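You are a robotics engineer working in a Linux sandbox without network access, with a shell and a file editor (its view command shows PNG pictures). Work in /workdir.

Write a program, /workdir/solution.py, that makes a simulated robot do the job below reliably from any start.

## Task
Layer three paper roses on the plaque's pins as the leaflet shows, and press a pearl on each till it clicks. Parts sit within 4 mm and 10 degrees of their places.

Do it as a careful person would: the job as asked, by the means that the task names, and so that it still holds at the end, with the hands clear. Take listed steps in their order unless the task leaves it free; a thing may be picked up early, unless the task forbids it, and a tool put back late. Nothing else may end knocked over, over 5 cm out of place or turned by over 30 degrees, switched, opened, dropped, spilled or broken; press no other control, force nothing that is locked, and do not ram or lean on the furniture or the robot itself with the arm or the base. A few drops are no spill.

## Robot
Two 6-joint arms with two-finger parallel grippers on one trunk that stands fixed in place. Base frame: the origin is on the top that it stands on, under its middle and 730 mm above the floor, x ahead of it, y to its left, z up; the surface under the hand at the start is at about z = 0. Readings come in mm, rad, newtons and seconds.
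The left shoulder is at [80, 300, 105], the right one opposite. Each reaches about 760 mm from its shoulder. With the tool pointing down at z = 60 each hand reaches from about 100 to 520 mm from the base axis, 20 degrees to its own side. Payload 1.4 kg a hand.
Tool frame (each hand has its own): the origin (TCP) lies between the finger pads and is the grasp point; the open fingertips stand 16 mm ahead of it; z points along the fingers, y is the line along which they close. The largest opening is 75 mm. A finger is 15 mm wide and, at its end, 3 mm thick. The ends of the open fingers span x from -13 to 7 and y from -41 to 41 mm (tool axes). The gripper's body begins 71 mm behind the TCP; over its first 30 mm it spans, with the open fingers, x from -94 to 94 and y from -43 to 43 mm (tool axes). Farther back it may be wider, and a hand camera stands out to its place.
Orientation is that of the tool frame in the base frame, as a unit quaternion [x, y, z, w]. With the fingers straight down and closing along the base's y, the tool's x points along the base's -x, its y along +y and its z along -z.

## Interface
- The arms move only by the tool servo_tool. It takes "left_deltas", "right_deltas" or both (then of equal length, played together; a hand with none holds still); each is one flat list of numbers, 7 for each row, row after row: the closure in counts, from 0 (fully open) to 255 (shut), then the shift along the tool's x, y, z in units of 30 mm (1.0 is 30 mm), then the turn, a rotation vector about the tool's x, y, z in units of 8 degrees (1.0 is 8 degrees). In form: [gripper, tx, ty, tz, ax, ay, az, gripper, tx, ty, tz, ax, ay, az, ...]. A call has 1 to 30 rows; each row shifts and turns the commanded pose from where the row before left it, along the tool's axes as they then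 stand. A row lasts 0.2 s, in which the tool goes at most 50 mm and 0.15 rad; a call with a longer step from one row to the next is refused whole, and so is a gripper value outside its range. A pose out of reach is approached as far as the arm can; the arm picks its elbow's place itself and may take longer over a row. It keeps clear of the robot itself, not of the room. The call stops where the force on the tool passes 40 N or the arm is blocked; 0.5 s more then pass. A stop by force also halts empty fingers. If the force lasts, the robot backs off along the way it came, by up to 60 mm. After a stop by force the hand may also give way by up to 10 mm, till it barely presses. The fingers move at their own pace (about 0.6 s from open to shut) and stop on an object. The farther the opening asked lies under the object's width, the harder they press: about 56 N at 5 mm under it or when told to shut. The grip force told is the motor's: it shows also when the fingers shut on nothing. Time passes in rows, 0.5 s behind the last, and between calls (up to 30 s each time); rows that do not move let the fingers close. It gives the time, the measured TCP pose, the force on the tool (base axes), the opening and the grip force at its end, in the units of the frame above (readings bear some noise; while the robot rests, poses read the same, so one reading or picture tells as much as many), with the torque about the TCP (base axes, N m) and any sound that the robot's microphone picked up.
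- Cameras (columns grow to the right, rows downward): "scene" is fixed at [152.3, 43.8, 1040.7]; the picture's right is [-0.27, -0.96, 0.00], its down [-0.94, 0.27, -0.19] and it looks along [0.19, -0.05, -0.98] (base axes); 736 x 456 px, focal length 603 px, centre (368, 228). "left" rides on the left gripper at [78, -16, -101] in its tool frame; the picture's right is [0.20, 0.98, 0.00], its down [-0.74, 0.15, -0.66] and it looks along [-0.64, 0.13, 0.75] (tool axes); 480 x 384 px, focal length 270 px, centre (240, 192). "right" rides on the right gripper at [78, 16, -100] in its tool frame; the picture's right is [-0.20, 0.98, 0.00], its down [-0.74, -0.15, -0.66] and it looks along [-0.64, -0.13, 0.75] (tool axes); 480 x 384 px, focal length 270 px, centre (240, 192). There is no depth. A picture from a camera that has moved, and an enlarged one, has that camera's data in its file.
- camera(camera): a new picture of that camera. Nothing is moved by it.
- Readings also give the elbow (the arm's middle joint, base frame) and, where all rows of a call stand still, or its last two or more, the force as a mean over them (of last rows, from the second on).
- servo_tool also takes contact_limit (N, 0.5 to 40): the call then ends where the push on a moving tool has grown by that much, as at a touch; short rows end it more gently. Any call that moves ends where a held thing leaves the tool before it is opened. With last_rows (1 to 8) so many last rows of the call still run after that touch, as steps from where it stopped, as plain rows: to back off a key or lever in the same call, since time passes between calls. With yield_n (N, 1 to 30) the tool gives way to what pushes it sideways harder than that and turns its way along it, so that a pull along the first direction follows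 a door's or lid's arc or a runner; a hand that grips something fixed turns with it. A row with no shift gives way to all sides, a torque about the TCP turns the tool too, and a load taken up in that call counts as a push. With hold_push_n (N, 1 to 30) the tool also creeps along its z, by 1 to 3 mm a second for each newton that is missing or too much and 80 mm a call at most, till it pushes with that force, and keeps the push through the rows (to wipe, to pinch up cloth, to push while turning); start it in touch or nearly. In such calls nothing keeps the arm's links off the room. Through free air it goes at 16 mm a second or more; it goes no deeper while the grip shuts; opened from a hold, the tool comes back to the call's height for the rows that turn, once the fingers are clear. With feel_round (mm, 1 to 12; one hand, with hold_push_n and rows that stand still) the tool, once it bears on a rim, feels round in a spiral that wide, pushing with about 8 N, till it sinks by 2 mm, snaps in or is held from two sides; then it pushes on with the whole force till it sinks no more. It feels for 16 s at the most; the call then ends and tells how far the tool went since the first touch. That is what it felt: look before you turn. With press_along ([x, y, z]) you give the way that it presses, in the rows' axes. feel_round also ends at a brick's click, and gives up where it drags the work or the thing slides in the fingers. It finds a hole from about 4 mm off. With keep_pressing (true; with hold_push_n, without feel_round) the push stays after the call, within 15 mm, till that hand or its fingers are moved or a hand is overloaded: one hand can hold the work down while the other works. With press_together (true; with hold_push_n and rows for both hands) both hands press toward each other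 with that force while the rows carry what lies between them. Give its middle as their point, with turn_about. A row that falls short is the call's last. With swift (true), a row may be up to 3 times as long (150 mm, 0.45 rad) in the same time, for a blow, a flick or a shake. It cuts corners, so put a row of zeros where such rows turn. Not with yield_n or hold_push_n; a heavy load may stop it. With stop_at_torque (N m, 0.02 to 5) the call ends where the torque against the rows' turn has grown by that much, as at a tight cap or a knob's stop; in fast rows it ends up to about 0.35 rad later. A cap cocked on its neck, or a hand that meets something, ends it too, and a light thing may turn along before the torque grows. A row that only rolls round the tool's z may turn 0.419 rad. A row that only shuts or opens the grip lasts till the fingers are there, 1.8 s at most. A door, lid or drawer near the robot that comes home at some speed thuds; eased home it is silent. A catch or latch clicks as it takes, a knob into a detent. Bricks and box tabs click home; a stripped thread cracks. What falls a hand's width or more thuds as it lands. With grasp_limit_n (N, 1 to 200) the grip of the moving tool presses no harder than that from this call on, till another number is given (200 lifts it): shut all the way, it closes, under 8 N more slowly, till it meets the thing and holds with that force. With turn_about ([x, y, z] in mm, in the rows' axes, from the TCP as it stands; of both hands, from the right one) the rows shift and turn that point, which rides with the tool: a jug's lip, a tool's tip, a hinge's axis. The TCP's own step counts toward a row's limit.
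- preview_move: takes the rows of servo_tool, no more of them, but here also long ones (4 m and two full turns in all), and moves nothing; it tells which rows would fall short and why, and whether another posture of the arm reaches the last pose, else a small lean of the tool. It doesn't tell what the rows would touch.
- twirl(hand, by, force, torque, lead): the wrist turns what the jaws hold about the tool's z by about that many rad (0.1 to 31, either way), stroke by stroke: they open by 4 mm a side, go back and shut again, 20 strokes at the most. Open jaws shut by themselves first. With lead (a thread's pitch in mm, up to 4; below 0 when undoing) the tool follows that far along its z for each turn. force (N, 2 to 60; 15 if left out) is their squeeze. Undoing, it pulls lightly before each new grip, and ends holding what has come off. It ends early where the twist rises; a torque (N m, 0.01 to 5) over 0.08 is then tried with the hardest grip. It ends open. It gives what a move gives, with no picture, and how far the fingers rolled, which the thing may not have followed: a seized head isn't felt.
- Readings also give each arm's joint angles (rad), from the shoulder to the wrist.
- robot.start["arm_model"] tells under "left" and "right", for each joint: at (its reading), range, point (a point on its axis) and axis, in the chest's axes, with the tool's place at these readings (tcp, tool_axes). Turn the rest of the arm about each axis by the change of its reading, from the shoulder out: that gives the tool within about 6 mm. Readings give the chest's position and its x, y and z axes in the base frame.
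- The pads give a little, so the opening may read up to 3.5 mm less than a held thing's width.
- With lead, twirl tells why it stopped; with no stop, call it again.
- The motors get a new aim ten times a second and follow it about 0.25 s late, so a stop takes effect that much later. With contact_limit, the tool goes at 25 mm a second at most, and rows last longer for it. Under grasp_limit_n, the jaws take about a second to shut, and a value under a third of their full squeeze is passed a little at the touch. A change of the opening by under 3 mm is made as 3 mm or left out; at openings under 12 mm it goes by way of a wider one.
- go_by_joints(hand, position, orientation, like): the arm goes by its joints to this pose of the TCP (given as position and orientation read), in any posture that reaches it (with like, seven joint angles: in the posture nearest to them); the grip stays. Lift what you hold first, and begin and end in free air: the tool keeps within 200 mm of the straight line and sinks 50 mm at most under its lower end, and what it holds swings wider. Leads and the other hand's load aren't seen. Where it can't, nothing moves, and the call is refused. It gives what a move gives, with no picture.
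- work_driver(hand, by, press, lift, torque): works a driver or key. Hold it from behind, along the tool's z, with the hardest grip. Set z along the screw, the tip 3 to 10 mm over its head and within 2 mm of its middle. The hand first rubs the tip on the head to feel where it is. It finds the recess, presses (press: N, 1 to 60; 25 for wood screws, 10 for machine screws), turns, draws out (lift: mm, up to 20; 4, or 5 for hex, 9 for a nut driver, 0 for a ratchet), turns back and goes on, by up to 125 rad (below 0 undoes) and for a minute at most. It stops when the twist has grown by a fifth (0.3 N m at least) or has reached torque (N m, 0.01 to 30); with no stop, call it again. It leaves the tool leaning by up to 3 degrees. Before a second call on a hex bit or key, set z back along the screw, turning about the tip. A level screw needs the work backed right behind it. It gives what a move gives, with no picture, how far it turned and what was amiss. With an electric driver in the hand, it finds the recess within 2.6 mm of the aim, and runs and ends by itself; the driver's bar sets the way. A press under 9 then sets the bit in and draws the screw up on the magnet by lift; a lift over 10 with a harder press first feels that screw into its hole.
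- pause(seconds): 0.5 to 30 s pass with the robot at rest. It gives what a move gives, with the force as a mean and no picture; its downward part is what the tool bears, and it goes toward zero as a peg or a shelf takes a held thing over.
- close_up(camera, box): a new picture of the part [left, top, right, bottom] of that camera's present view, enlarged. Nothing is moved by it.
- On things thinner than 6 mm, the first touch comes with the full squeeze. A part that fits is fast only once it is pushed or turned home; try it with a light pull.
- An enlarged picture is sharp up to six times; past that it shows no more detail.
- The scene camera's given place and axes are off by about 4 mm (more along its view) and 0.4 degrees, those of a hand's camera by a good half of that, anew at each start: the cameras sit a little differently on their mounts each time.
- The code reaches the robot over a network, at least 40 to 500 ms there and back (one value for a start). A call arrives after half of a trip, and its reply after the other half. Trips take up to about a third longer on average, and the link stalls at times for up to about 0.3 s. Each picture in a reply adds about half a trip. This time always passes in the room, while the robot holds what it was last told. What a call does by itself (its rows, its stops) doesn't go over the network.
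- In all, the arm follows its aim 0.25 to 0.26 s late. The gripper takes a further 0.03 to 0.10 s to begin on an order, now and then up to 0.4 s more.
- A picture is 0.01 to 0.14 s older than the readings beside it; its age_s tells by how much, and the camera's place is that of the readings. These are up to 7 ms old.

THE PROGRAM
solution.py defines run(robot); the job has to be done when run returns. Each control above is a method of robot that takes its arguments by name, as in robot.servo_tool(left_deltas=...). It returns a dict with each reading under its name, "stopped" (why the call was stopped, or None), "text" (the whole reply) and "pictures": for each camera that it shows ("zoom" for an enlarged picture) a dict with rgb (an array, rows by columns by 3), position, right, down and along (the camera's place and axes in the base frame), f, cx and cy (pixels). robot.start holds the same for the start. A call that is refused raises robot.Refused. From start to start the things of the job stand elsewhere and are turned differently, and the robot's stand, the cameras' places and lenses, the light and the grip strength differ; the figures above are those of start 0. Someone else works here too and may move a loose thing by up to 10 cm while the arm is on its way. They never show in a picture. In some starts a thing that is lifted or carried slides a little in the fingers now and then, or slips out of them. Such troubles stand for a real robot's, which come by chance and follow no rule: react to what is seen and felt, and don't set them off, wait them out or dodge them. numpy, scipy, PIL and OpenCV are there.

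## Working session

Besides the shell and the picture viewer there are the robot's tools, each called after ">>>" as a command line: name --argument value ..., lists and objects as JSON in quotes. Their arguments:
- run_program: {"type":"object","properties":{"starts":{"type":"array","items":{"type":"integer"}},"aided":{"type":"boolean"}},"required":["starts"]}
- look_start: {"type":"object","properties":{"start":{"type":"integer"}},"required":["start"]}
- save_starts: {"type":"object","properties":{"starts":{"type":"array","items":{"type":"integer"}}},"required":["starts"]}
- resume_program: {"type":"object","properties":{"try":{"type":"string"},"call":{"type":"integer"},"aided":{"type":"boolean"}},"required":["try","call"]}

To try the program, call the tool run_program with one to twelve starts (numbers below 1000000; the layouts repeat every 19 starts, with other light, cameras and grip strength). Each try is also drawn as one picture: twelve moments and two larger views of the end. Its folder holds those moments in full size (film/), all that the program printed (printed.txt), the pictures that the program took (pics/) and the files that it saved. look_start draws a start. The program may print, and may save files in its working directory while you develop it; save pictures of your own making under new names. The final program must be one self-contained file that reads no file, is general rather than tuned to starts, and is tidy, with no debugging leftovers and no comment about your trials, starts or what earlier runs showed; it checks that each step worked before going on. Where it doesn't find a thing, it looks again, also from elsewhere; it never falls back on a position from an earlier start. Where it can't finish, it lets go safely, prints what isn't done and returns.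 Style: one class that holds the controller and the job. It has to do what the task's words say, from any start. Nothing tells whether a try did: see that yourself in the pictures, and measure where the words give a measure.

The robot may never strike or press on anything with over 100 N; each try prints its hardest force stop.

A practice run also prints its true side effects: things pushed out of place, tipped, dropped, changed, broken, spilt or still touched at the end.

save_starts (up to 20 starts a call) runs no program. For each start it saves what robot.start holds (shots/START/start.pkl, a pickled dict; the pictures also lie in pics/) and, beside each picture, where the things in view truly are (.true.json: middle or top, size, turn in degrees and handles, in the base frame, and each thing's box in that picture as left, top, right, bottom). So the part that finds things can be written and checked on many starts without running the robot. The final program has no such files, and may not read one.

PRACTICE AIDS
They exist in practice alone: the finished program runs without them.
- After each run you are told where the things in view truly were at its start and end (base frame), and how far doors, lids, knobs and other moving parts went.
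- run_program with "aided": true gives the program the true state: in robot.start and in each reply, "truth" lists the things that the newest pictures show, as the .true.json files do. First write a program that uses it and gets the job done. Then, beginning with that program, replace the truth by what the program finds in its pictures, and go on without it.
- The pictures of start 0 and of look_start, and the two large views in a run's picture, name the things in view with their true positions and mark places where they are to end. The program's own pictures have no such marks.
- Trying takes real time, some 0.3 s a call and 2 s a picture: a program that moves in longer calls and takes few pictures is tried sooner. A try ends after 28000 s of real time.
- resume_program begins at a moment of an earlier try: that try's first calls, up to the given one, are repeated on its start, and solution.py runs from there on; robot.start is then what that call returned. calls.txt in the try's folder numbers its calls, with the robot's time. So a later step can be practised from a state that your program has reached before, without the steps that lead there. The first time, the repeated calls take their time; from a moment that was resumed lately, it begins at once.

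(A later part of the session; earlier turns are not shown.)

View /workdir/tmp/sc0.png

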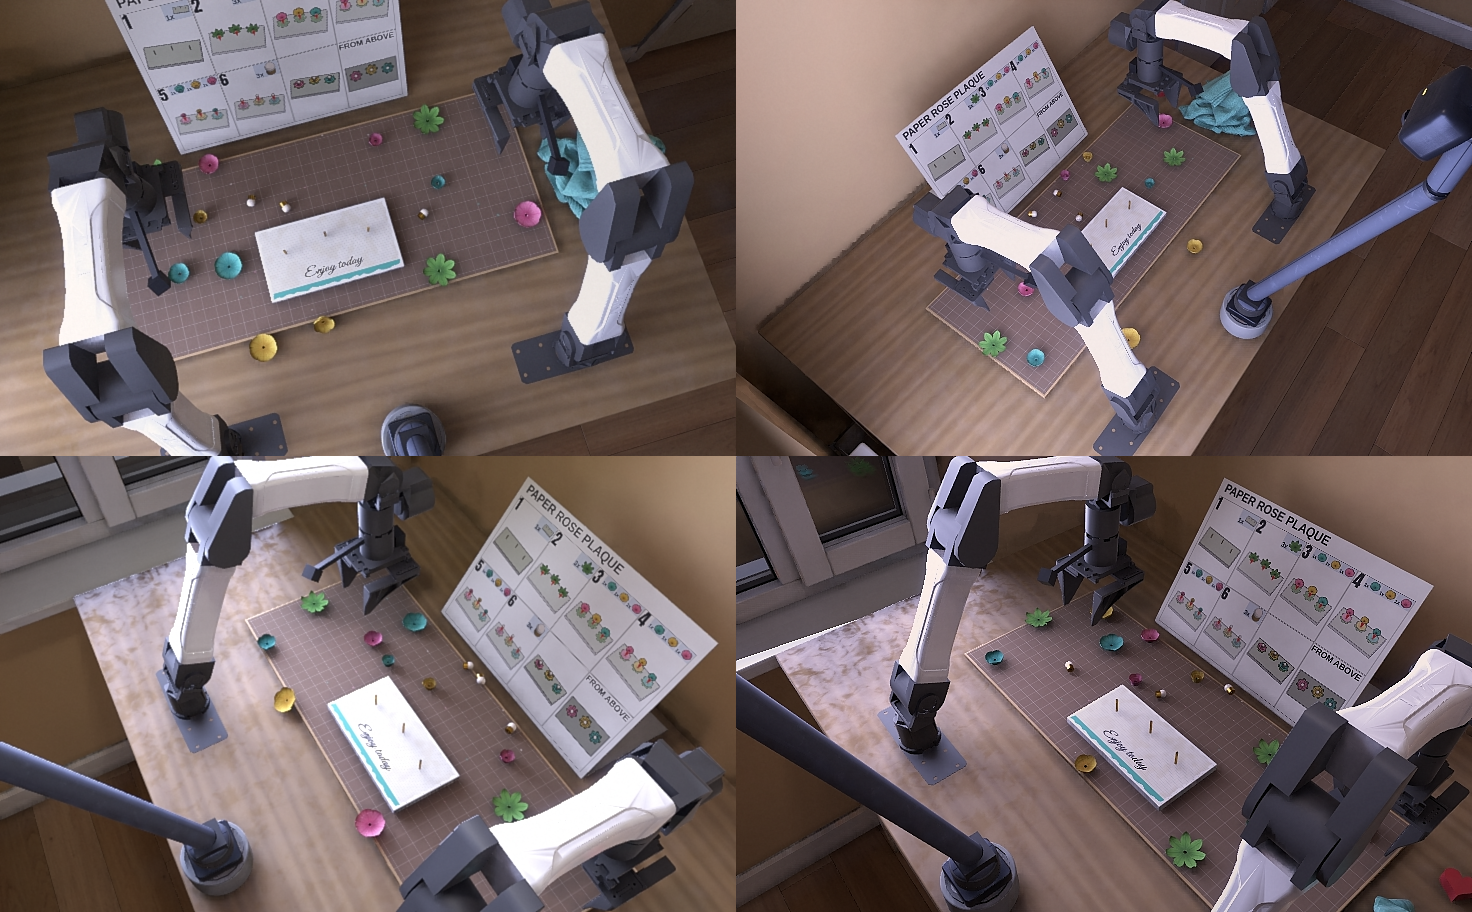

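View /workdir/tmp/sc1.png

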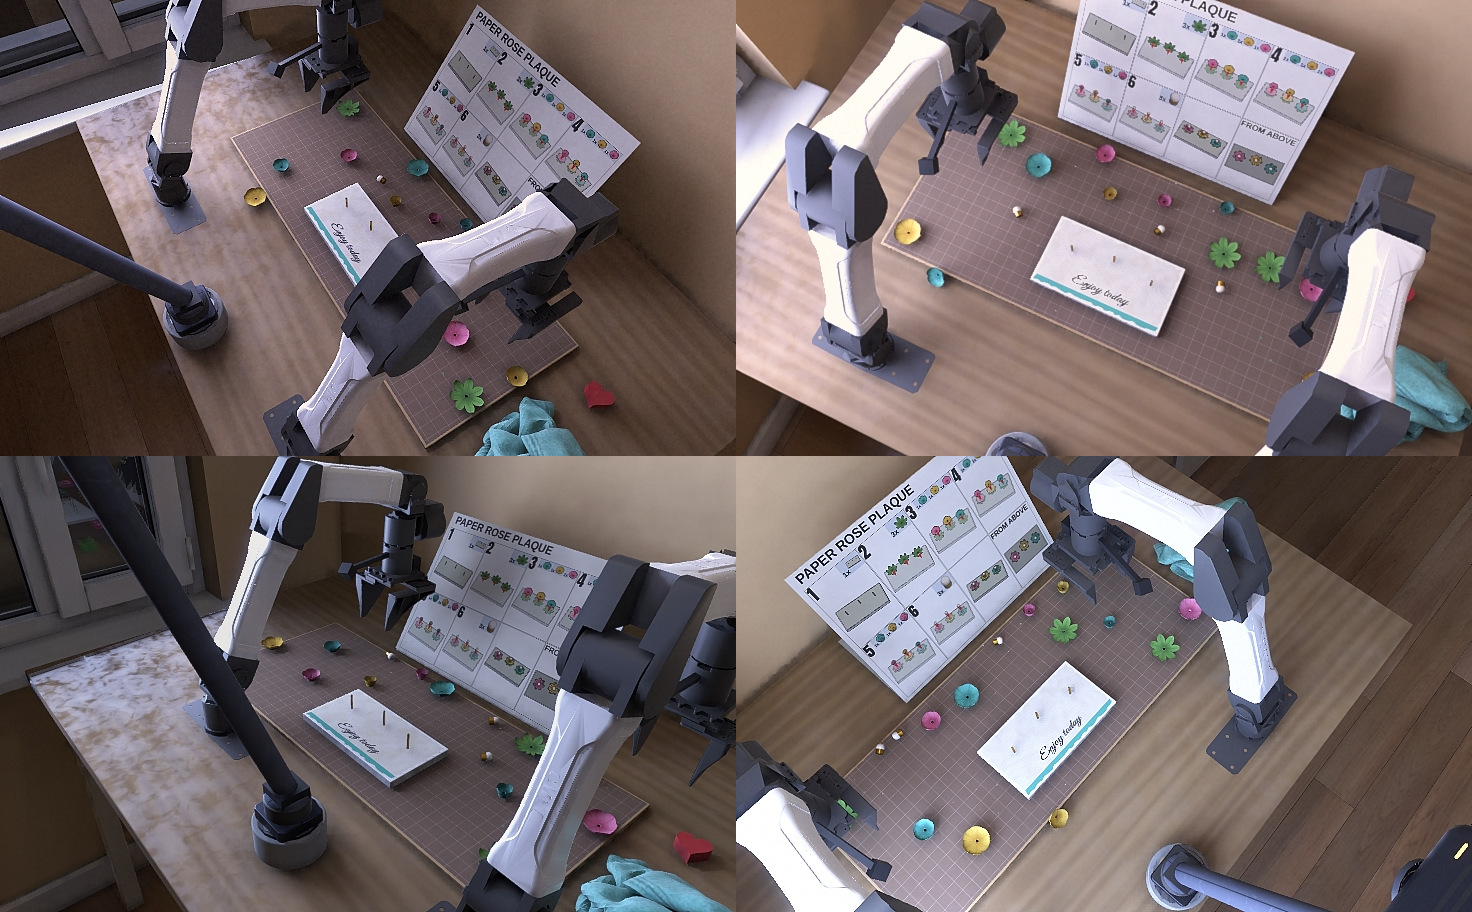

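View /workdir/tmp/sc2.png

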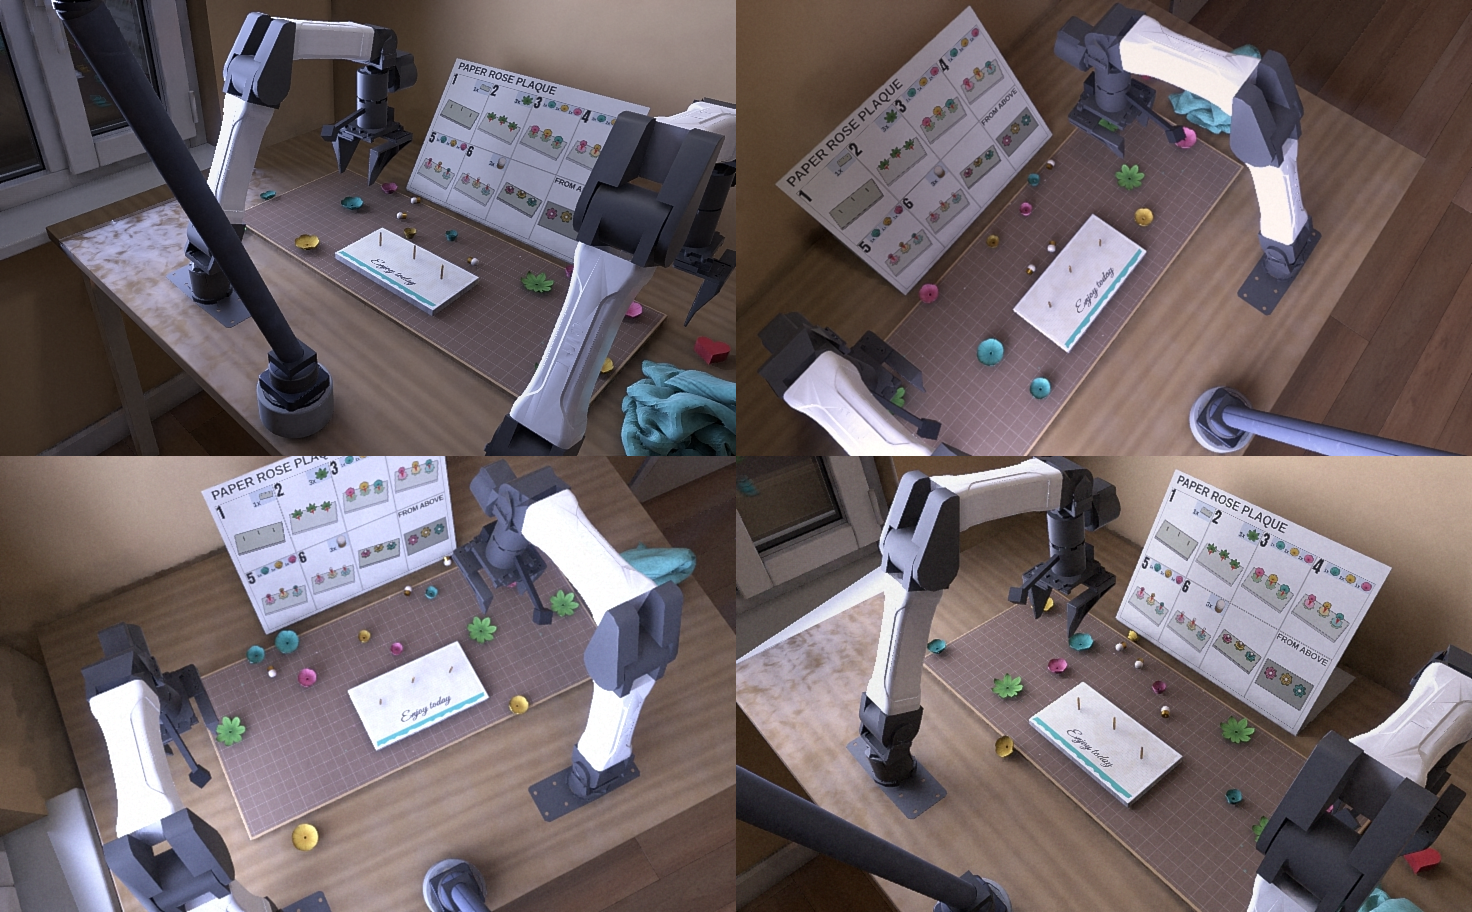

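View /workdir/tmp/sc3.png

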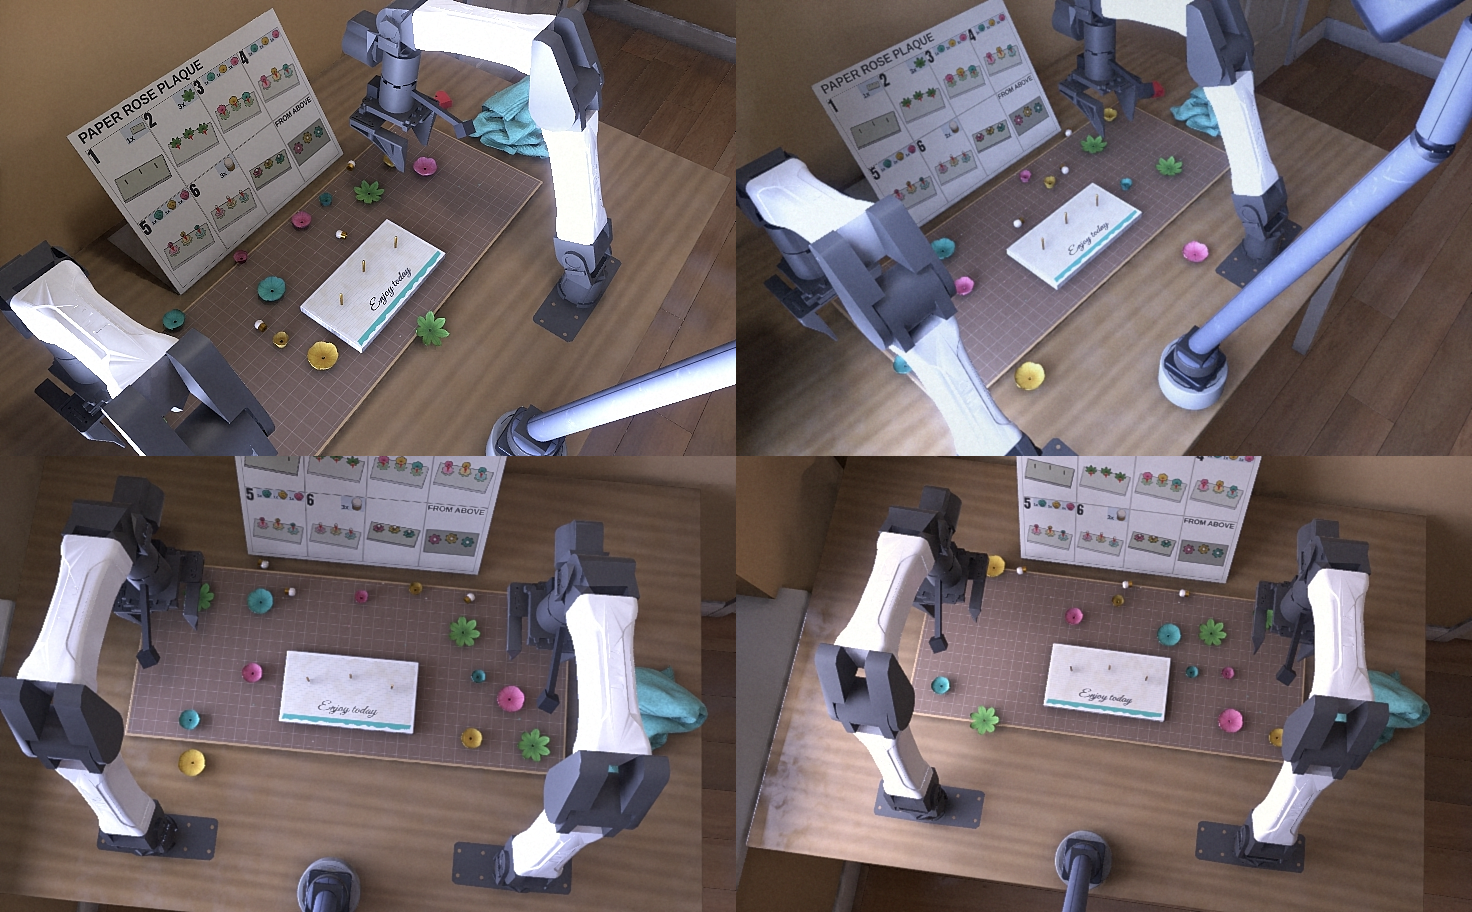

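View /workdir/tmp/sc4.png

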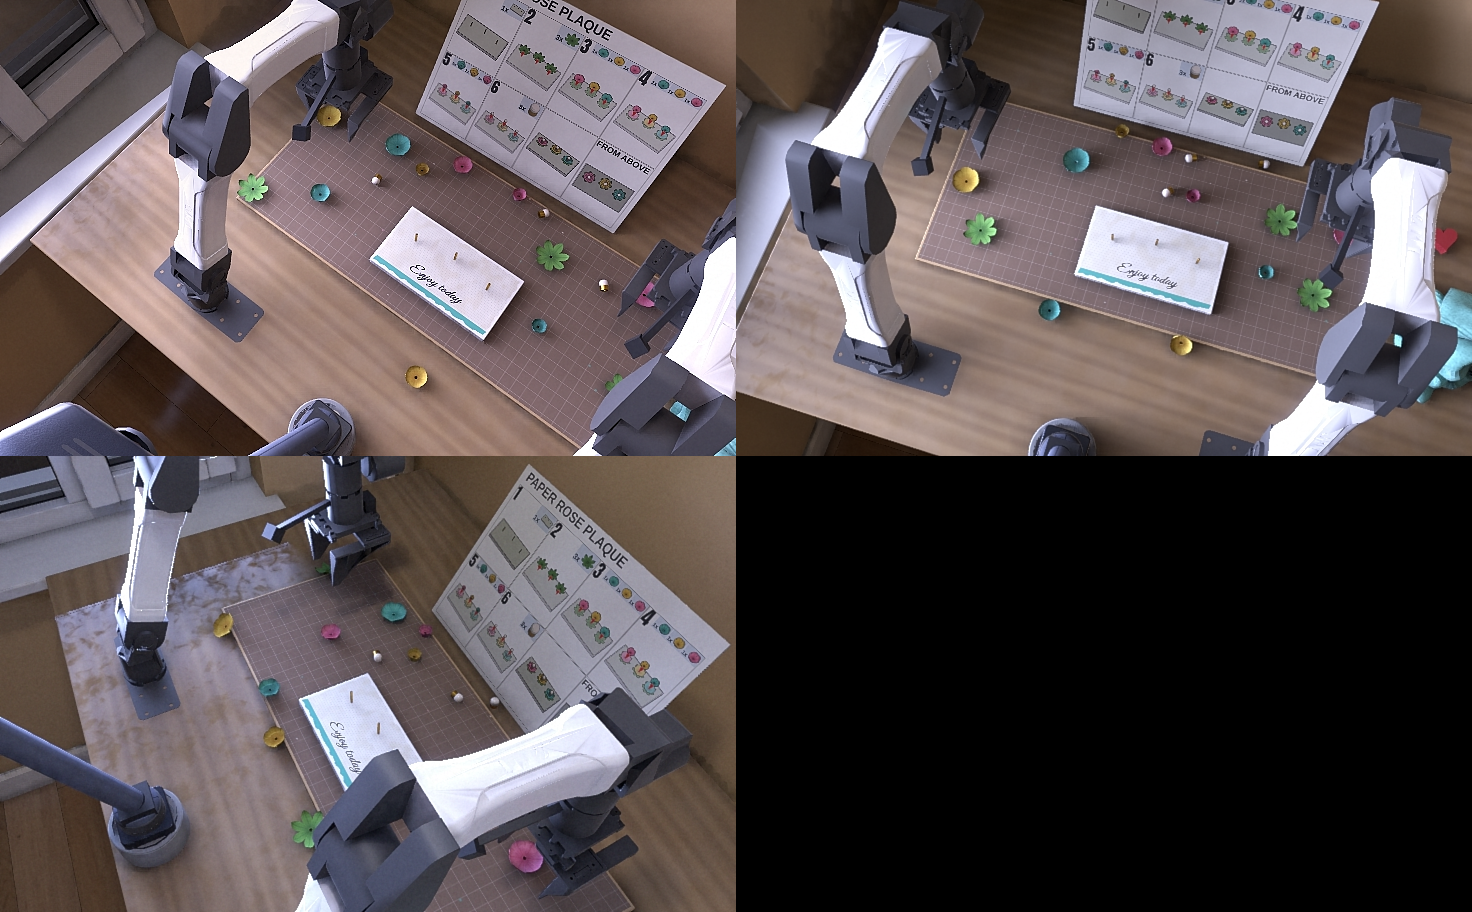

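```bash
cd /workdir; python3 -c "
import json,pickle
for i in range(19):
    th={}
    for c in ['scene','left','right']:
        for t in json.load(open(f'shots/{i}/pics/000_{c}.true.json'))['things']:
            th[(t['name'],tuple(t['centre']))]=t
    s=pickle.load(open(f'shots/{i}/start.pkl','rb'))
    print('--',i,len(th),s['pictures']['scene']['position'],s['pictures']['scene']['f'],s['pictures']['left']['f'],s['left_position'],s['right_position'])
    print('; '.join('%s %s y%d t%d'%(''.join(w[0] for w in t['name'].split()),[int(v) for v in t['centre']],t.get('yaw',0),t.get('tilt',0)) for t in th.values()))
"
```

```text
-- 0 16 [ 152.3   43.8 1040.7] 603.2 270.1 [397.7, 294.0, 113.1] [398.4, -293.6, 121.5]
gll [537, 308, 16] y82 t0; gll [245, -120, 16] y-76 t0; gll [509, -179, 16] y47 t0; lppl [297, -294, 16] y-161 t0; lypl [202, 199, 8] y-14 t5; ltpl [348, 222, 16] y-129 t0; mppl [532, 214, 16] y-20 t0; mypl [213, 92, 12] y-54 t51; mtpl [358, 305, 16] y12 t0; sppl [497, -79, 16] y-170 t0; sypl [443, 249, 16] y72 t0; stpl [393, -162, 16] y145 t0; pc [449, 158, 16] y-16 t89; pc [347, -123, 16] y122 t89; pc [423, 104, 16] y19 t89; tt [338, -450, 33] y0 t0
-- 1 16 [-110.7  647.7 1165.7] 626.4 270.1 [397.6, 293.5, 105.5] [398.3, -293.2, 120.6]
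gll [368, 359, 16] y-119 t0; gll [345, -266, 16] y-155 t0; gll [448, -128, 16] y40 t0; lppl [432, -352, 16] y-45 t0; lypl [161, 187, 7] y-149 t0; ltpl [513, 218, 16] y14 t0; mppl [396, 225, 16] y-66 t0; mypl [171, -81, 7] y40 t0; mtpl [281, 332, 16] y92 t0; sppl [523, -65, 16] y138 t0; sypl [515, -143, 16] y176 t0; stpl [348, -164, 16] y15 t0; pc [512, 66, 16] y37 t89; pc [505, -13, 16] y-173 t89; pc [422, 11, 16] y-72 t89; wh [499, -460, 9] y-75 t0
-- 2 16 [  45.2 -402.3  935.4] 626.4 270.1 [398.0, 293.7, 113.4] [398.0, -293.5, 122.1]
gll [356, 396, 16] y73 t0; gll [489, -238, 16] y-65 t0; gll [432, -145, 16] y-134 t0; lppl [226, -63, 16] y15 t0; lypl [211, 215, 11] y60 t33; ltpl [501, 252, 16] y25 t0; mppl [411, 256, 16] y-76 t0; mypl [353, -212, 16] y21 t0; mtpl [233, 348, 16] y-8 t0; sppl [481, -72, 16] y-174 t0; sypl [448, 115, 16] y-64 t0; stpl [410, 197, 16] y-173 t0; pc [535, 80, 16] y65 t89; pc [521, -30, 16] y-163 t89; pc [534, 116, 16] y150 t89; tt [338, -450, 33] y0 t0
-- 3 16 [-114.3 -410.1  795.8] 614.5 270.1 [398.2, 293.3, 112.9] [399.4, -293.5, 121.4]
gll [385, 417, 16] y58 t0; gll [249, -139, 16] y-9 t0; gll [477, -101, 16] y174 t0; lppl [472, -265, 16] y85 t0; lypl [495, 352, 16] y36 t0; ltpl [449, 265, 16] y-18 t0; mppl [520, 234, 16] y19 t0; mypl [233, 69, 16] y75 t0; mtpl [254, 372, 16] y176 t0; sppl [420, 162, 16] y7 t0; sypl [511, 97, 16] y67 t0; stpl [355, -173, 16] y30 t0; pc [351, 267, 16] y-114 t89; pc [433, 108, 16] y151 t89; pc [534, 40, 16] y-106 t89; tt [338, -450, 33] y0 t0
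-- 4 16 [  44.9 -486.5  870.8] 532.7 270.1 [398.0, 293.2, 112.2] [397.9, -294.0, 121.6]
gll [487, 318, 16] y-103 t0; gll [320, -349, 16] y-112 t0; gll [455, -190, 16] y164 t0; lppl [367, -255, 16] y22 t0; lypl [199, 197, 8] y34 t3; ltpl [521, 85, 16] y-90 t0; mppl [414, 189, 16] y56 t0; mypl [408, -367, 16] y177 t0; mtpl [279, 239, 16] y26 t0; sppl [476, -39, 16] y167 t0; sypl [434, 36, 16] y5 t0; stpl [521, -82, 16] y24 t0; pc [441, 100, 16] y-67 t89; pc [383, -143, 16] y-14 t89; pc [363, -183, 16] y-117 t89; wh [499, -460, 9] y-75 t0
-- 5 16 [  93.2  -94.  1027.2] 612.6 270.1 [398.1, 293.5, 114.9] [398.5, -294.1, 121.7]
gll [496, 268, 16] y167 t0; gll [456, -245, 16] y175 t0; gll [446, -164, 16] y177 t0; lppl [450, -321, 16] y86 t0; lypl [256, 343, 16] y-176 t0; ltpl [460, 195, 16] y-176 t0; mppl [530, 96, 16] y-81 t0; mypl [303, -369, 16] y-167 t0; mtpl [211, 262, 11] y138 t45; sppl [491, -35, 16] y-139 t0; sypl [464, 57, 16] y-75 t0; stpl [524, -139, 16] y-109 t0; pc [440, -49, 16] y149 t89; pc [389, -180, 16] y15 t89; pc [368, 190, 16] y-133 t89; wh [499, -460, 9] y-75 t0
-- 6 16 [-298.3 -521.9  635.8] 612.7 270.1 [398.4, 293.7, 106.6] [399.2, -293.6, 121.4]
gll [180, -213, 16] y51 t0; gll [408, -89, 16] y-46 t0; lppl [338, -258, 16] y-139 t0; lypl [266, 470, 16] y14 t0; ltpl [414, 120, 16] y113 t0; mppl [256, 315, 16] y133 t0; mypl [420, -177, 16] y67 t0; mtpl [354, 380, 16] y-128 t0; sppl [423, 184, 16] y-111 t0; sypl [330, 227, 16] y4 t0; stpl [289, -131, 16] y167 t0; pc [414, -5, 16] y140 t89; pc [331, -61, 16] y139 t89; pc [426, 277, 16] y73 t89; wh [399, -360, 9] y-75 t0; tt [238, -400, 33] y0 t0
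-- 7 16 [  45.9  134.8 1025.1] 597.0 270.1 [396.9, 293.5, 113.1] [399.4, -294.0, 121.7]
gll [485, 291, 16] y-38 t0; gll [271, -306, 16] y16 t0; gll [438, -210, 16] y88 t0; lppl [284, -402, 16] y-146 t0; lypl [286, 171, 16] y-109 t0; ltpl [481, 3, 16] y-58 t0; mppl [494, 77, 16] y126 t0; mypl [212, 55, 11] y92 t48; mtpl [364, 215, 16] y-54 t0; sppl [517, -199, 16] y-136 t0; sypl [502, -279, 16] y77 t0; stpl [383, -280, 16] y98 t0; pc [522, 133, 16] y-101 t89; pc [517, -114, 16] y62 t89; pc [526, 170, 16] y127 t89; wh [499, -510, 9] y-75 t0
-- 8 16 [-329.  -459.2  641.1] 602.5 270.1 [397.7, 292.7, 113.5] [398.0, -294.7, 121.9]
gll [455, -90, 16] y164 t0; lppl [495, -229, 16] y82 t0; lypl [257, 281, 16] y124 t0; ltpl [420, 329, 16] y7 t0; mppl [525, 320, 16] y-61 t0; mypl [347, -258, 16] y-169 t0; mtpl [326, 490, 9] y-104 t13; sppl [526, -116, 16] y-141 t0; sypl [420, 168, 16] y80 t0; stpl [470, 106, 16] y103 t0; pc [459, 225, 16] y-40 t89; pc [526, 247, 16] y-29 t89; pc [431, 25, 16] y92 t89; tt [338, -400, 33] y0 t0; wh [499, -360, 9] y-75 t0; bpb [380, 100, 5] y-90 t0
-- 9 16 [  98.6  180.4 1021.9] 588.5 270.1 [397.2, 293.3, 112.8] [397.9, -292.8, 121.5]
gll [458, 305, 16] y-9 t0; gll [490, -347, 16] y-68 t0; gll [383, -270, 16] y-83 t0; lppl [347, -406, 16] y-174 t0; lypl [319, 336, 13] y-110 t39; ltpl [374, 146, 16] y56 t0; mppl [530, 133, 16] y-107 t0; mypl [312, -217, 16] y-166 t0; mtpl [268, 141, 16] y174 t0; sppl [499, -97, 16] y42 t0; sypl [505, -10, 16] y-126 t0; stpl [527, -154, 16] y153 t0; pc [413, -68, 16] y-57 t89; pc [416, -12, 16] y96 t89; pc [524, -201, 16] y107 t89; wh [499, -510, 9] y-75 t0
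-- 10 16 [ 101.6  103.5 1012. ] 558.0 270.1 [396.6, 293.0, 113.2] [398.7, -294.4, 121.6]
gll [414, 242, 16] y48 t0; gll [373, -440, 16] y33 t0; gll [393, -268, 16] y-58 t0; lppl [470, -374, 16] y141 t0; lypl [185, 193, 7] y39 t0; ltpl [530, 80, 16] y-177 t0; mppl [447, 74, 16] y-13 t0; mypl [232, -257, 16] y-56 t0; mtpl [531, 144, 16] y-21 t0; sppl [427, -103, 16] y-68 t0; sypl [477, -58, 16] y162 t0; stpl [505, -217, 16] y64 t0; pc [559, -283, 9] y-28 t123; pc [530, -179, 16] y137 t89; pc [488, 129, 16] y1 t89; bpb [380, -100, 5] y-90 t0
-- 11 16 [-110.7 -357.3  816.9] 626.4 270.1 [397.5, 293.1, 112.7] [397.8, -294.6, 121.4]
gll [292, 303, 16] y-154 t0; gll [380, -192, 16] y10 t0; gll [498, -40, 16] y-46 t0; lppl [473, -209, 16] y-124 t0; lypl [481, 431, 16] y-133 t0; ltpl [460, 295, 16] y-176 t0; mppl [387, 278, 16] y157 t0; mypl [210, 204, 11] y27 t36; mtpl [261, 475, 16] y-85 t0; sppl [479, 114, 16] y45 t0; sypl [548, 243, 10] y93 t64; stpl [391, -116, 16] y91 t0; pc [447, 70, 16] y-141 t89; pc [507, 236, 16] y-2 t89; pc [498, 180, 16] y31 t89; tt [338, -400, 33] y0 t0
-- 12 16 [-18.8 379.8 867.1] 626.4 270.1 [398.2, 292.5, 110.6] [396.9, -294.4, 125.2]
gll [417, 291, 11] y-153 t26; gll [208, -82, 11] y-100 t24; gll [458, -249, 16] y-84 t0; lppl [413, -366, 16] y83 t0; lypl [308, 58, 16] y-98 t0; ltpl [451, 17, 16] y76 t0; mppl [510, -122, 16] y16 t0; mypl [474, -344, 16] y92 t0; mtpl [531, 152, 16] y159 t0; sppl [537, 1, 16] y-124 t0; sypl [376, 76, 16] y-150 t0; stpl [509, -187, 16] y-66 t0; pc [420, 76, 16] y178 t89; pc [529, -285, 16] y111 t89; pc [436, -142, 16] y-162 t89; bpb [380, -100, 5] y-90 t0
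-- 13 16 [-214.9  450.2  858.5] 626.4 270.1 [398.0, 293.3, 113.6] [399.0, -295.4, 121.7]
gll [465, 201, 16] y-3 t0; gll [309, -355, 16] y-117 t0; gll [471, -307, 16] y-29 t0; lppl [140, -208, 7] y-169 t0; lypl [185, 162, 7] y-160 t0; ltpl [480, 88, 16] y65 t0; mppl [387, 118, 16] y-129 t0; mypl [513, -407, 16] y30 t0; mtpl [340, 274, 16] y140 t0; sppl [508, -144, 16] y-156 t0; sypl [459, -164, 16] y3 t0; stpl [342, -258, 16] y1 t0; pc [427, -48, 16] y-176 t89; pc [465, -212, 16] y-101 t89; pc [549, -314, 7] y-135 t88; bpb [380, -100, 5] y-90 t0
-- 14 16 [ 174.3  -45.  1015. ] 582.1 270.1 [398.4, 292.7, 112.9] [398.3, -294.0, 122.0]
gll [475, 285, 16] y126 t0; gll [267, -322, 16] y94 t0; gll [455, -190, 16] y164 t0; lppl [343, -278, 16] y102 t0; lypl [184, 257, 7] y113 t0; ltpl [477, 174, 16] y2 t0; mppl [347, 172, 16] y71 t0; mypl [269, -215, 16] y-74 t0; mtpl [256, 269, 16] y-113 t0; sppl [502, -4, 16] y31 t0; sypl [526, -99, 16] y123 t0; stpl [377, -220, 16] y-142 t0; pc [551, 180, 7] y-16 t87; pc [501, 123, 16] y88 t89; pc [519, -197, 16] y135 t89; wh [499, -460, 9] y-75 t0
-- 15 16 [  84.  -18. 1075.] 564.1 270.1 [397.4, 292.8, 105.1] [398.4, -293.2, 123.5]
gll [225, 223, 16] y21 t0; gll [503, -294, 16] y-26 t0; gll [455, -190, 16] y164 t0; lppl [285, -240, 16] y125 t0; lypl [536, 259, 16] y-141 t0; ltpl [439, -106, 16] y129 t0; mppl [452, 84, 16] y-172 t0; mypl [265, -332, 16] y-111 t0; mtpl [280, 317, 16] y17 t0; sppl [377, -227, 16] y-122 t0; sypl [496, 2, 16] y149 t0; stpl [370, -158, 16] y-138 t0; pc [531, -128, 16] y-94 t89; pc [535, -13, 16] y-74 t89; pc [537, 202, 16] y-68 t89; wh [499, -460, 9] y-75 t0
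-- 16 16 [ -24.8 -114.  1020.6] 626.4 270.1 [396.8, 293.4, 112.6] [397.6, -293.7, 121.1]
gll [250, 364, 16] y-56 t0; gll [331, -331, 16] y-57 t0; gll [460, -127, 16] y-8 t0; lppl [495, -285, 16] y-42 t0; lypl [449, 349, 16] y148 t0; ltpl [477, 209, 16] y96 t0; mppl [514, 91, 16] y-146 t0; mypl [158, -62, 7] y124 t0; mtpl [315, 261, 16] y139 t0; sppl [525, -22, 16] y166 t0; sypl [463, 144, 16] y8 t0; stpl [342, -173, 16] y56 t0; pc [398, 198, 16] y6 t89; pc [522, -76, 16] y142 t89; pc [469, -223, 16] y-145 t89; wh [499, -460, 9] y-75 t0
-- 17 16 [  69.3  -41.  1031. ] 626.4 270.1 [398.7, 294.0, 112.4] [399.4, -293.8, 121.1]
gll [297, 240, 16] y175 t0; gll [346, -318, 16] y-167 t0; gll [455, -240, 16] y164 t0; lppl [462, -352, 16] y9 t0; lypl [373, 293, 16] y-164 t0; ltpl [461, 122, 16] y131 t0; mppl [528, -14, 16] y-94 t0; mypl [210, -131, 11] y-29 t36; mtpl [202, 88, 7] y32 t0; sppl [455, -88, 16] y164 t0; sypl [537, 61, 16] y-167 t0; stpl [360, -235, 16] y-136 t0; pc [451, -45, 16] y-40 t89; pc [553, -194, 7] y13 t89; pc [523, -68, 16] y-65 t89; wh [499, -510, 9] y-75 t0
-- 18 16 [ 105.5 -463.9  836.5] 622.0 270.1 [397.8, 294.1, 113.5] [398.2, -293.6, 121.8]
gll [441, 389, 12] y-169 t28; gll [201, -94, 8] y-69 t6; gll [476, -133, 16] y80 t0; lppl [446, -262, 16] y86 t0; lypl [212, 330, 12] y-108 t36; ltpl [496, 223, 16] y-36 t0; mppl [374, 228, 16] y109 t0; mypl [210, 70, 9] y69 t14; mtpl [234, 159, 16] y43 t0; sppl [526, 159, 16] y-178 t0; sypl [482, 119, 16] y-49 t0; pc [503, 12, 16] y104 t89; pc [425, 145, 16] y78 t89; pc [555, -20, 9] y-5 t0; wh [499, -460, 9] y-75 t0; tt [338, -500, 33] y0 t0
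```

>>> look_start --start 3

```text
clock: 0.0
left_position: [398.2, 293.3, 112.9]
left_orientation: [-0.003, 1.0, -0.006, -0.004]
left_contact_force: [-0.1, -0.1, 0.0]
left_moment: [0.0, -0.07, 0.03]
left_opening: 75.0
left_grip_force: 0.0
left_joint angles: [0.012, 0.44, 0.0, 1.335, 1.375, 1.559, 0.019]
left_elbow: [192.1, 297.9, 344.0]
right_position: [399.4, -293.5, 121.4]
right_orientation: [0.002, 1.0, 0.005, -0.007]
right_contact_force: [-0.6, 0.6, -0.4]
right_moment: [-0.01, -0.02, -0.02]
right_opening: 75.0
right_grip_force: 0.1
right_joint angles: [0.01, 0.452, 0.0, 1.285, 1.419, 1.559, 0.016]
right_elbow: [195.1, -298.1, 342.1]
chest position: [-0.2, 0.1, 105.0]
chest axes: [[1.0, 0.0, 0.0], [0.0, 1.0, 0.0], [0.0, 0.0, 1.0]]
pictures: runs/002_start3/pics/000_scene.png, runs/002_start3/pics/000_right.png, runs/002_start3/pics/000_left.png
```

View /workdir/runs/002_start3/pics/000_scene.png

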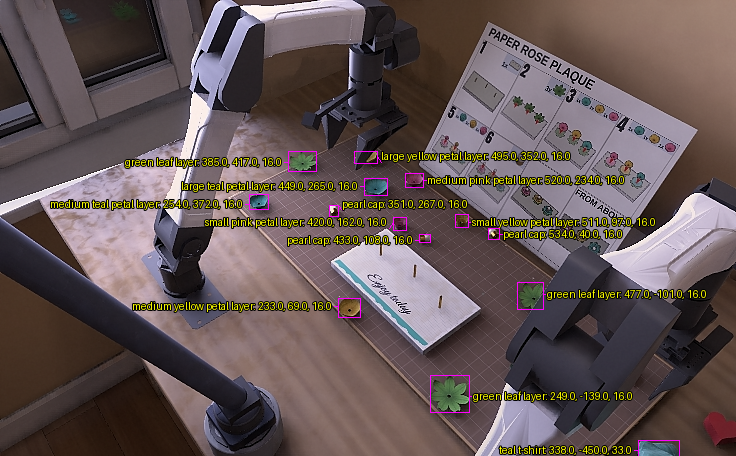

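```bash
cd /workdir; python3 -c "
import json,pickle
seen=set()
for i in range(19):
    for c in ['scene','left','right']:
        for t in json.load(open(f'shots/{i}/pics/000_{c}.true.json'))['things']:
            if t['name'] not in seen and 'layer' not in t['name']:
                seen.add(t['name']); print(i,t)
"
python3 -c "
import pickle, numpy as np
from PIL import Image
ims=[pickle.load(open(f'/workdir/shots/{i}/start.pkl','rb'))['pictures'][c]['rgb'] for i in range(1,7) for c in ('left','right')]
a=np.vstack([np.hstack(ims[4*k:4*k+4]) for k in range(3)])
Image.fromarray(a).save('/workdir/tmp/h.png')
"
```

```text
0 {'name': 'pearl cap', 'centre': [449.0, 158.0, 16.0], 'size': [14.0, 14.0, 18.0], 'yaw': -16.0, 'tilt': 89, 'foot_top_z': [9.0, 23.0], 'box': [247, 195, 256, 206]}
0 {'name': 'teal t-shirt', 'centre': [338.0, -450.0, 33.0], 'corners': [[226.0, -414.0, 12.0], [321.0, -529.0, 70.0], [432.0, -509.0, 4.0], [403.0, -351.0, 11.0]], 'top_z': 104.0, 'own_corners': [[259.0, -397.0, 2.0], [434.0, -377.0, 5.0], [405.0, -445.0, 1.0], [316.0, -453.0, 1.0]], 'lies_open': 0.18, 'neck': [402.0, -467.0, 2.0], 'box': [537, 130, 666, 219]}
1 {'name': 'wooden heart', 'centre': [499.0, -460.0, 9.0], 'size': [45.0, 40.0, 18.0], 'yaw': -75.0, 'tilt': 0, 'foot_top_z': [0.0, 18.0], 'box': [420, 91, 429, 97]}
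8 {'name': 'brown project board', 'centre': [380.0, 100.0, 5.0], 'size': [760.0, 320.0, 9.0], 'yaw': -90.0, 'tilt': 0, 'foot_top_z': [0.0, 9.0], 'box': [243, 168, 668, 408]}
```

View /workdir/tmp/h.png

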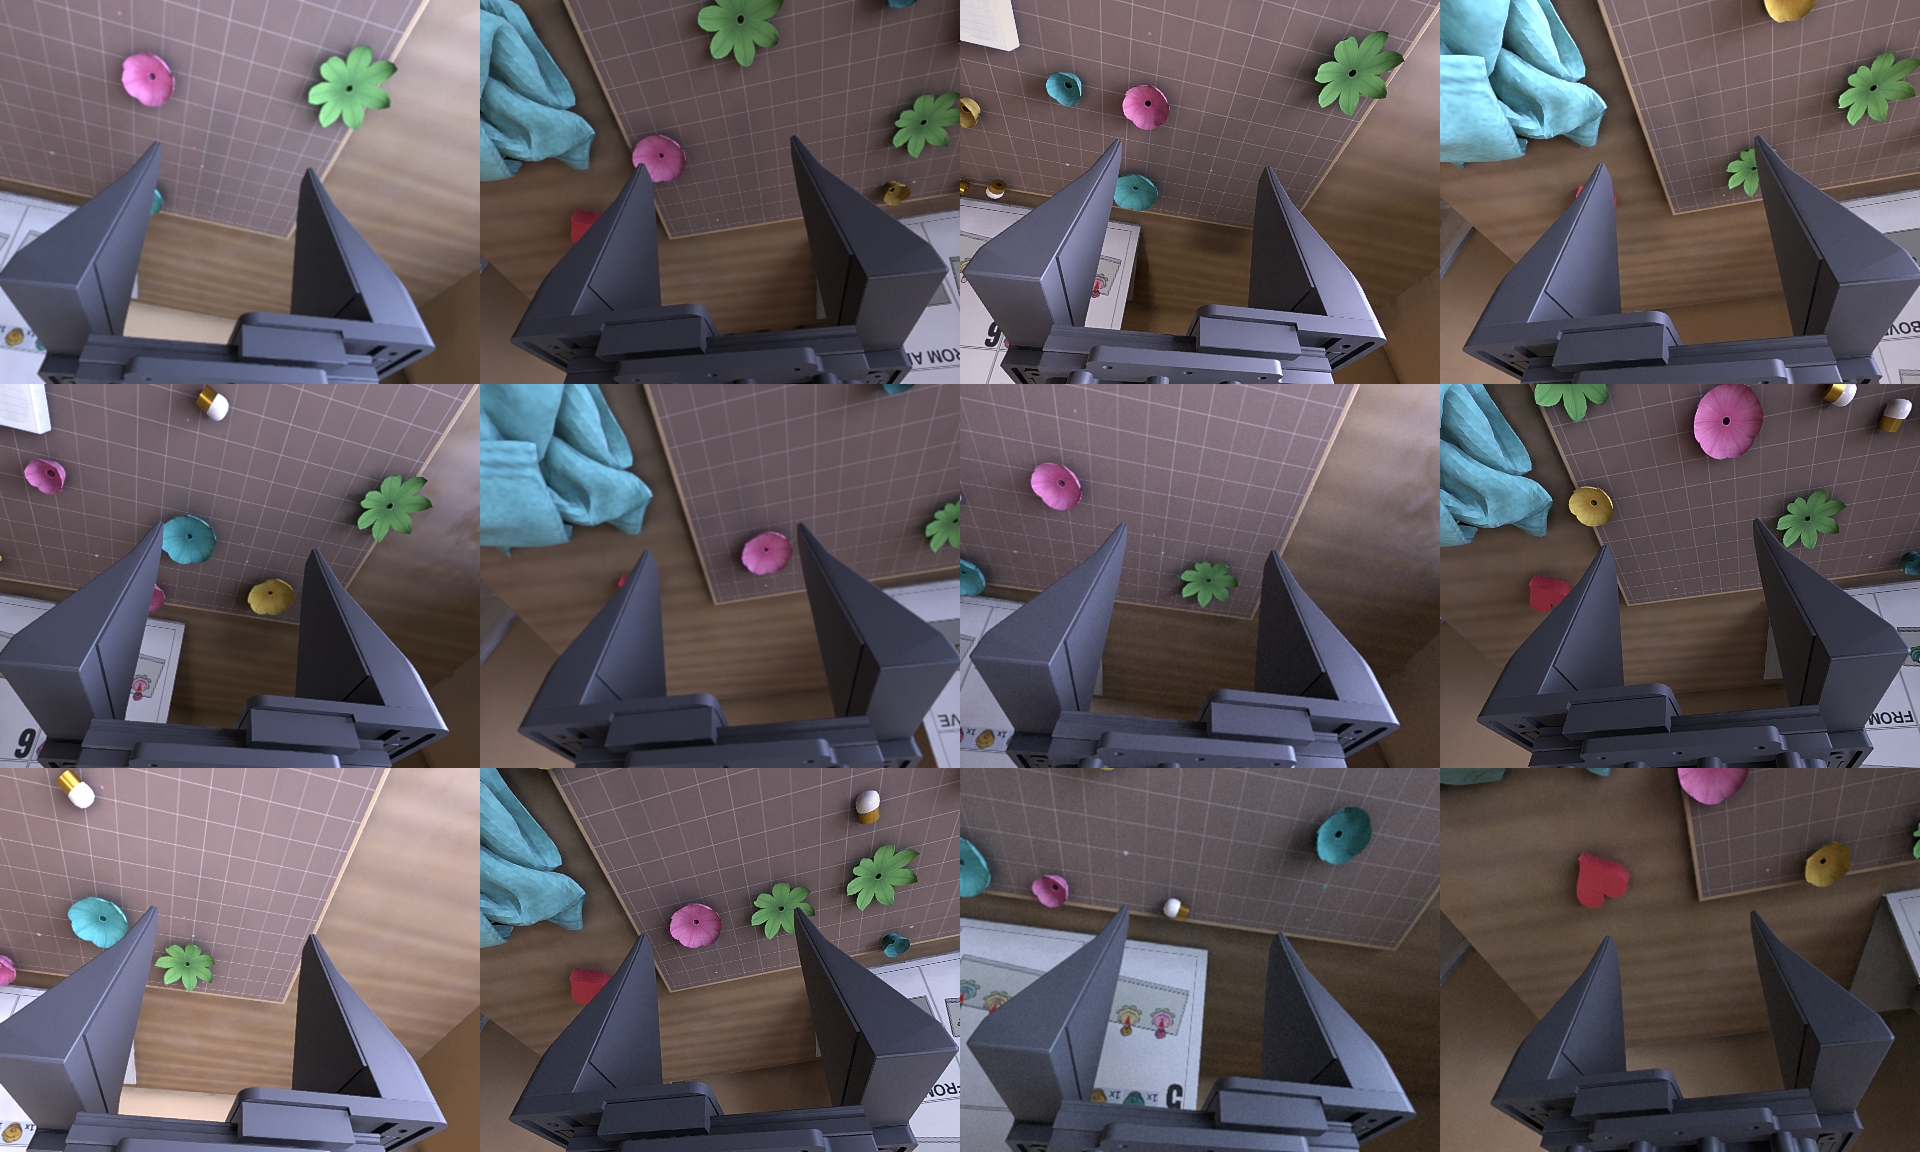

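```bash
cd /workdir; cat > solution.py <<'EOF'
import numpy as np
def run(robot):
    r=robot.close_up(camera='scene', box=[430,10,730,330])
    print(r['text']); print({k:{a:(b.shape if hasattr(b,'shape') and b.size>3 else b) for a,b in v.items()} for k,v in r['pictures'].items()})
    print(r.get('truth'))
    robot.close_up(camera='scene', box=[470,50,590,160])
    robot.close_up(camera='scene', box=[570,110,720,240])
    robot.close_up(camera='scene', box=[440,100,560,220])
    robot.close_up(camera='scene', box=[520,190,660,320])
    robot.close_up(camera='scene', box=[320,210,470,360])
    robot.close_up(camera='left', box=[80,60,220,140])
    robot.close_up(camera='left', box=[0,160,80,224])
    r=robot.close_up(camera='left', box=[340,20,460,120])
    print({k:{a:(b.shape if hasattr(b,'shape') and b.size>3 else b) for a,b in v.items()} for k,v in r['pictures'].items()})
    r=robot.servo_tool(left_deltas=[0,0,0,-1,0,0,0]*2)
    print(r['text']); print(r.keys()); print(r['pictures'].keys())
    print([m for m in dir(robot) if not m.startswith('_')])
EOF
```

```text
(no output)
```

>>> run_program --starts '[2]' --aided true

```text
start 2: the program ran to its end; ended at 5 s after 10 calls; force stops 0; side effects: none; picture: runs/003_start2/film.png
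truly, at the start (base frame, mm): green leaf layer middle [356.0, 396.0, 16.0], turned 73.0 degrees; green leaf layer middle [489.0, -238.0, 16.0], turned -65.0 degrees; green leaf layer middle [432.0, -145.0, 16.0], turned -134.0 degrees; large pink petal layer middle [226.0, -63.0, 16.0], turned 15.0 degrees; large yellow petal layer middle [211.0, 215.0, 11.0], turned 60.0 degrees; large teal petal layer middle [501.0, 252.0, 16.0], turned 25.0 degrees; medium pink petal layer middle [411.0, 256.0, 16.0], turned -76.0 degrees; medium yellow petal layer middle [353.0, -212.0, 16.0], turned 21.0 degrees; medium teal petal layer middle [233.0, 348.0, 16.0], turned -8.0 degrees; small pink petal layer middle [481.0, -72.0, 16.0], turned -174.0 degrees; small yellow petal layer middle [448.0, 115.0, 16.0], turned -64.0 degrees; small teal petal layer middle [410.0, 197.0, 16.0], turned -173.0 degrees; pearl cap middle [535.0, 80.0, 16.0], turned 65.0 degrees; pearl cap middle [521.0, -30.0, 16.0], turned -163.0 degrees; pearl cap middle [534.0, 116.0, 16.0], turned 150.0 degrees; teal t-shirt middle [338.0, -450.0, 33.0], its own corners (two of the hem, then the upper outer ends) [[259.0, -397.0, 2.0], [434.0, -377.0, 5.0], [405.0, -445.0, 1.0], [316.0, -453.0, 1.0]], the middle of its top edge [402.0, -467.0, 2.0], 18% lying open
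truly, at the end (base frame, mm): green leaf layer middle [356.0, 396.0, 16.0], turned 73.0 degrees; green leaf layer middle [489.0, -238.0, 16.0], turned -65.0 degrees; green leaf layer middle [432.0, -145.0, 16.0], turned -134.0 degrees; large pink petal layer middle [226.0, -63.0, 16.0], turned 15.0 degrees; large yellow petal layer middle [211.0, 215.0, 11.0], turned 60.0 degrees; large teal petal layer middle [501.0, 252.0, 16.0], turned 25.0 degrees; medium pink petal layer middle [411.0, 256.0, 16.0], turned -76.0 degrees; medium yellow petal layer middle [353.0, -212.0, 16.0], turned 21.0 degrees; medium teal petal layer middle [233.0, 348.0, 16.0], turned -8.0 degrees; small pink petal layer middle [481.0, -72.0, 16.0], turned -174.0 degrees; small yellow petal layer middle [448.0, 115.0, 16.0], turned -64.0 degrees; small teal petal layer middle [410.0, 197.0, 16.0], turned -173.0 degrees; pearl cap middle [535.0, 80.0, 16.0], turned 65.0 degrees; pearl cap middle [521.0, -30.0, 16.0], turned -163.0 degrees; pearl cap middle [534.0, 116.0, 16.0], turned 150.0 degrees; teal t-shirt middle [338.0, -450.0, 33.0], its own corners (two of the hem, then the upper outer ends) [[259.0, -397.0, 2.0], [434.0, -377.0, 5.0], [405.0, -445.0, 1.0], [316.0, -453.0, 1.0]], the middle of its top edge [402.0, -467.0, 2.0], 18% lying open
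w': -173.0, 'tilt': 0, 'foot_top_z': [9.0, 23.0]}, {'name': 'pearl cap', 'centre': [535.0, 80.0, 16.0], 'size': [14.0, 14.0, 18.0], 'yaw': 65.0, 'tilt': 89, 'foot_top_z': [9.0, 23.0]}, {'name': 'pearl cap', 'centre': [521.0, -30.0, 16.0], 'size': [14.0, 14.0, 18.0], 'yaw': -163.0, 'tilt': 89, 'foot_top_z': [9.0, 23.0]}, {'name': 'pearl cap', 'centre': [534.0, 116.0, 16.0], 'size': [14.0, 14.0, 18.0], 'yaw': 150.0, 'tilt': 89, 'foot_top_z': [9.0, 23.0]}, {'name': 'teal t-shirt', 'centre': [338.0, -450.0, 33.0], 'corners': [[226.0, -414.0, 12.0], [321.0, -529.0, 70.0], [432.0, -509.0, 4.0], [403.0, -351.0, 11.0]], 'top_z': 104.0, 'own_corners': [[259.0, -397.0, 2.0], [434.0, -377.0, 5.0], [405.0, -445.0, 1.0], [316.0, -453.0, 1.0]], 'lies_open': 0.18, 'neck': [402.0, -467.0, 2.0]}]
{'zoom': {'position': array([321. , 278.8, 215.3]), 'right': array([-0.2055,  0.9785, -0.0109]), 'down': array([0.7438, 0.1635, 0.6481]), 'along': array([ 0.636 ,  0.125 , -0.7614]), 'f': 1037.3, 'cx': -374.4, 'cy': 660.5, 'age_s': 0.025, 'rgb': (384, 480, 3)}}
clock: 5.1
left_position: [399.8, 293.5, 152.1]
left_orientation: [-0.002, 1.0, -0.007, 0.008]
left_contact_force: [-6.8, -0.1, -4.0]
left_moment: [0.02, -0.04, 0.0]
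left_opening: 75.0
left_grip_force: 0.0
left_joint angles: [0.01, 0.44, 0.0, 1.175, 1.511, 1.557, 0.014]
left_elbow: [193.2, 299.0, 343.9]
left hand out of reach, approached as far as the arm can: row 2 (row 2: joint 4 at its end (1 is at the shoulder); short by 22.0 mm and 0.0 rad)
right_position: [398.1, -293.2, 122.1]
right_orientation: [0.002, 1.0, 0.008, -0.01]
right_contact_force: [-0.7, 0.1, 0.2]
right_moment: [0.04, 0.01, 0.04]
right_opening: 75.0
right_grip_force: 0.0
right_joint angles: [0.01, 0.45, 0.0, 1.286, 1.422, 1.555, 0.014]
right_elbow: [195.1, -299.1, 343.0]
left joints allow a turn about the tool's z of: [2.094, -2.094]
chest position: [0.1, -0.1, 105.1]
chest axes: [[1.0, 0.0, 0.0], [0.0, 1.0, 0.0], [0.0, 0.0, 1.0]]
dict_keys(['stopped', 'text', 'clock', 'left_position', 'left_orientation', 'left_contact_force', 'left_moment', 'left_opening', 'left_grip_force', 'left_joint angles', 'left_elbow', 'left hand out of reach, approached as far as the arm can', 'right_position', 'right_orientation', 'right_contact_force', 'right_moment', 'right_opening', 'right_grip_force', 'right_joint angles', 'right_elbow', "left joints allow a turn about the tool's z of", 'chest position', 'chest axes', 'truth', 'pictures'])
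dict_keys([])
['Refused', 'start']
```

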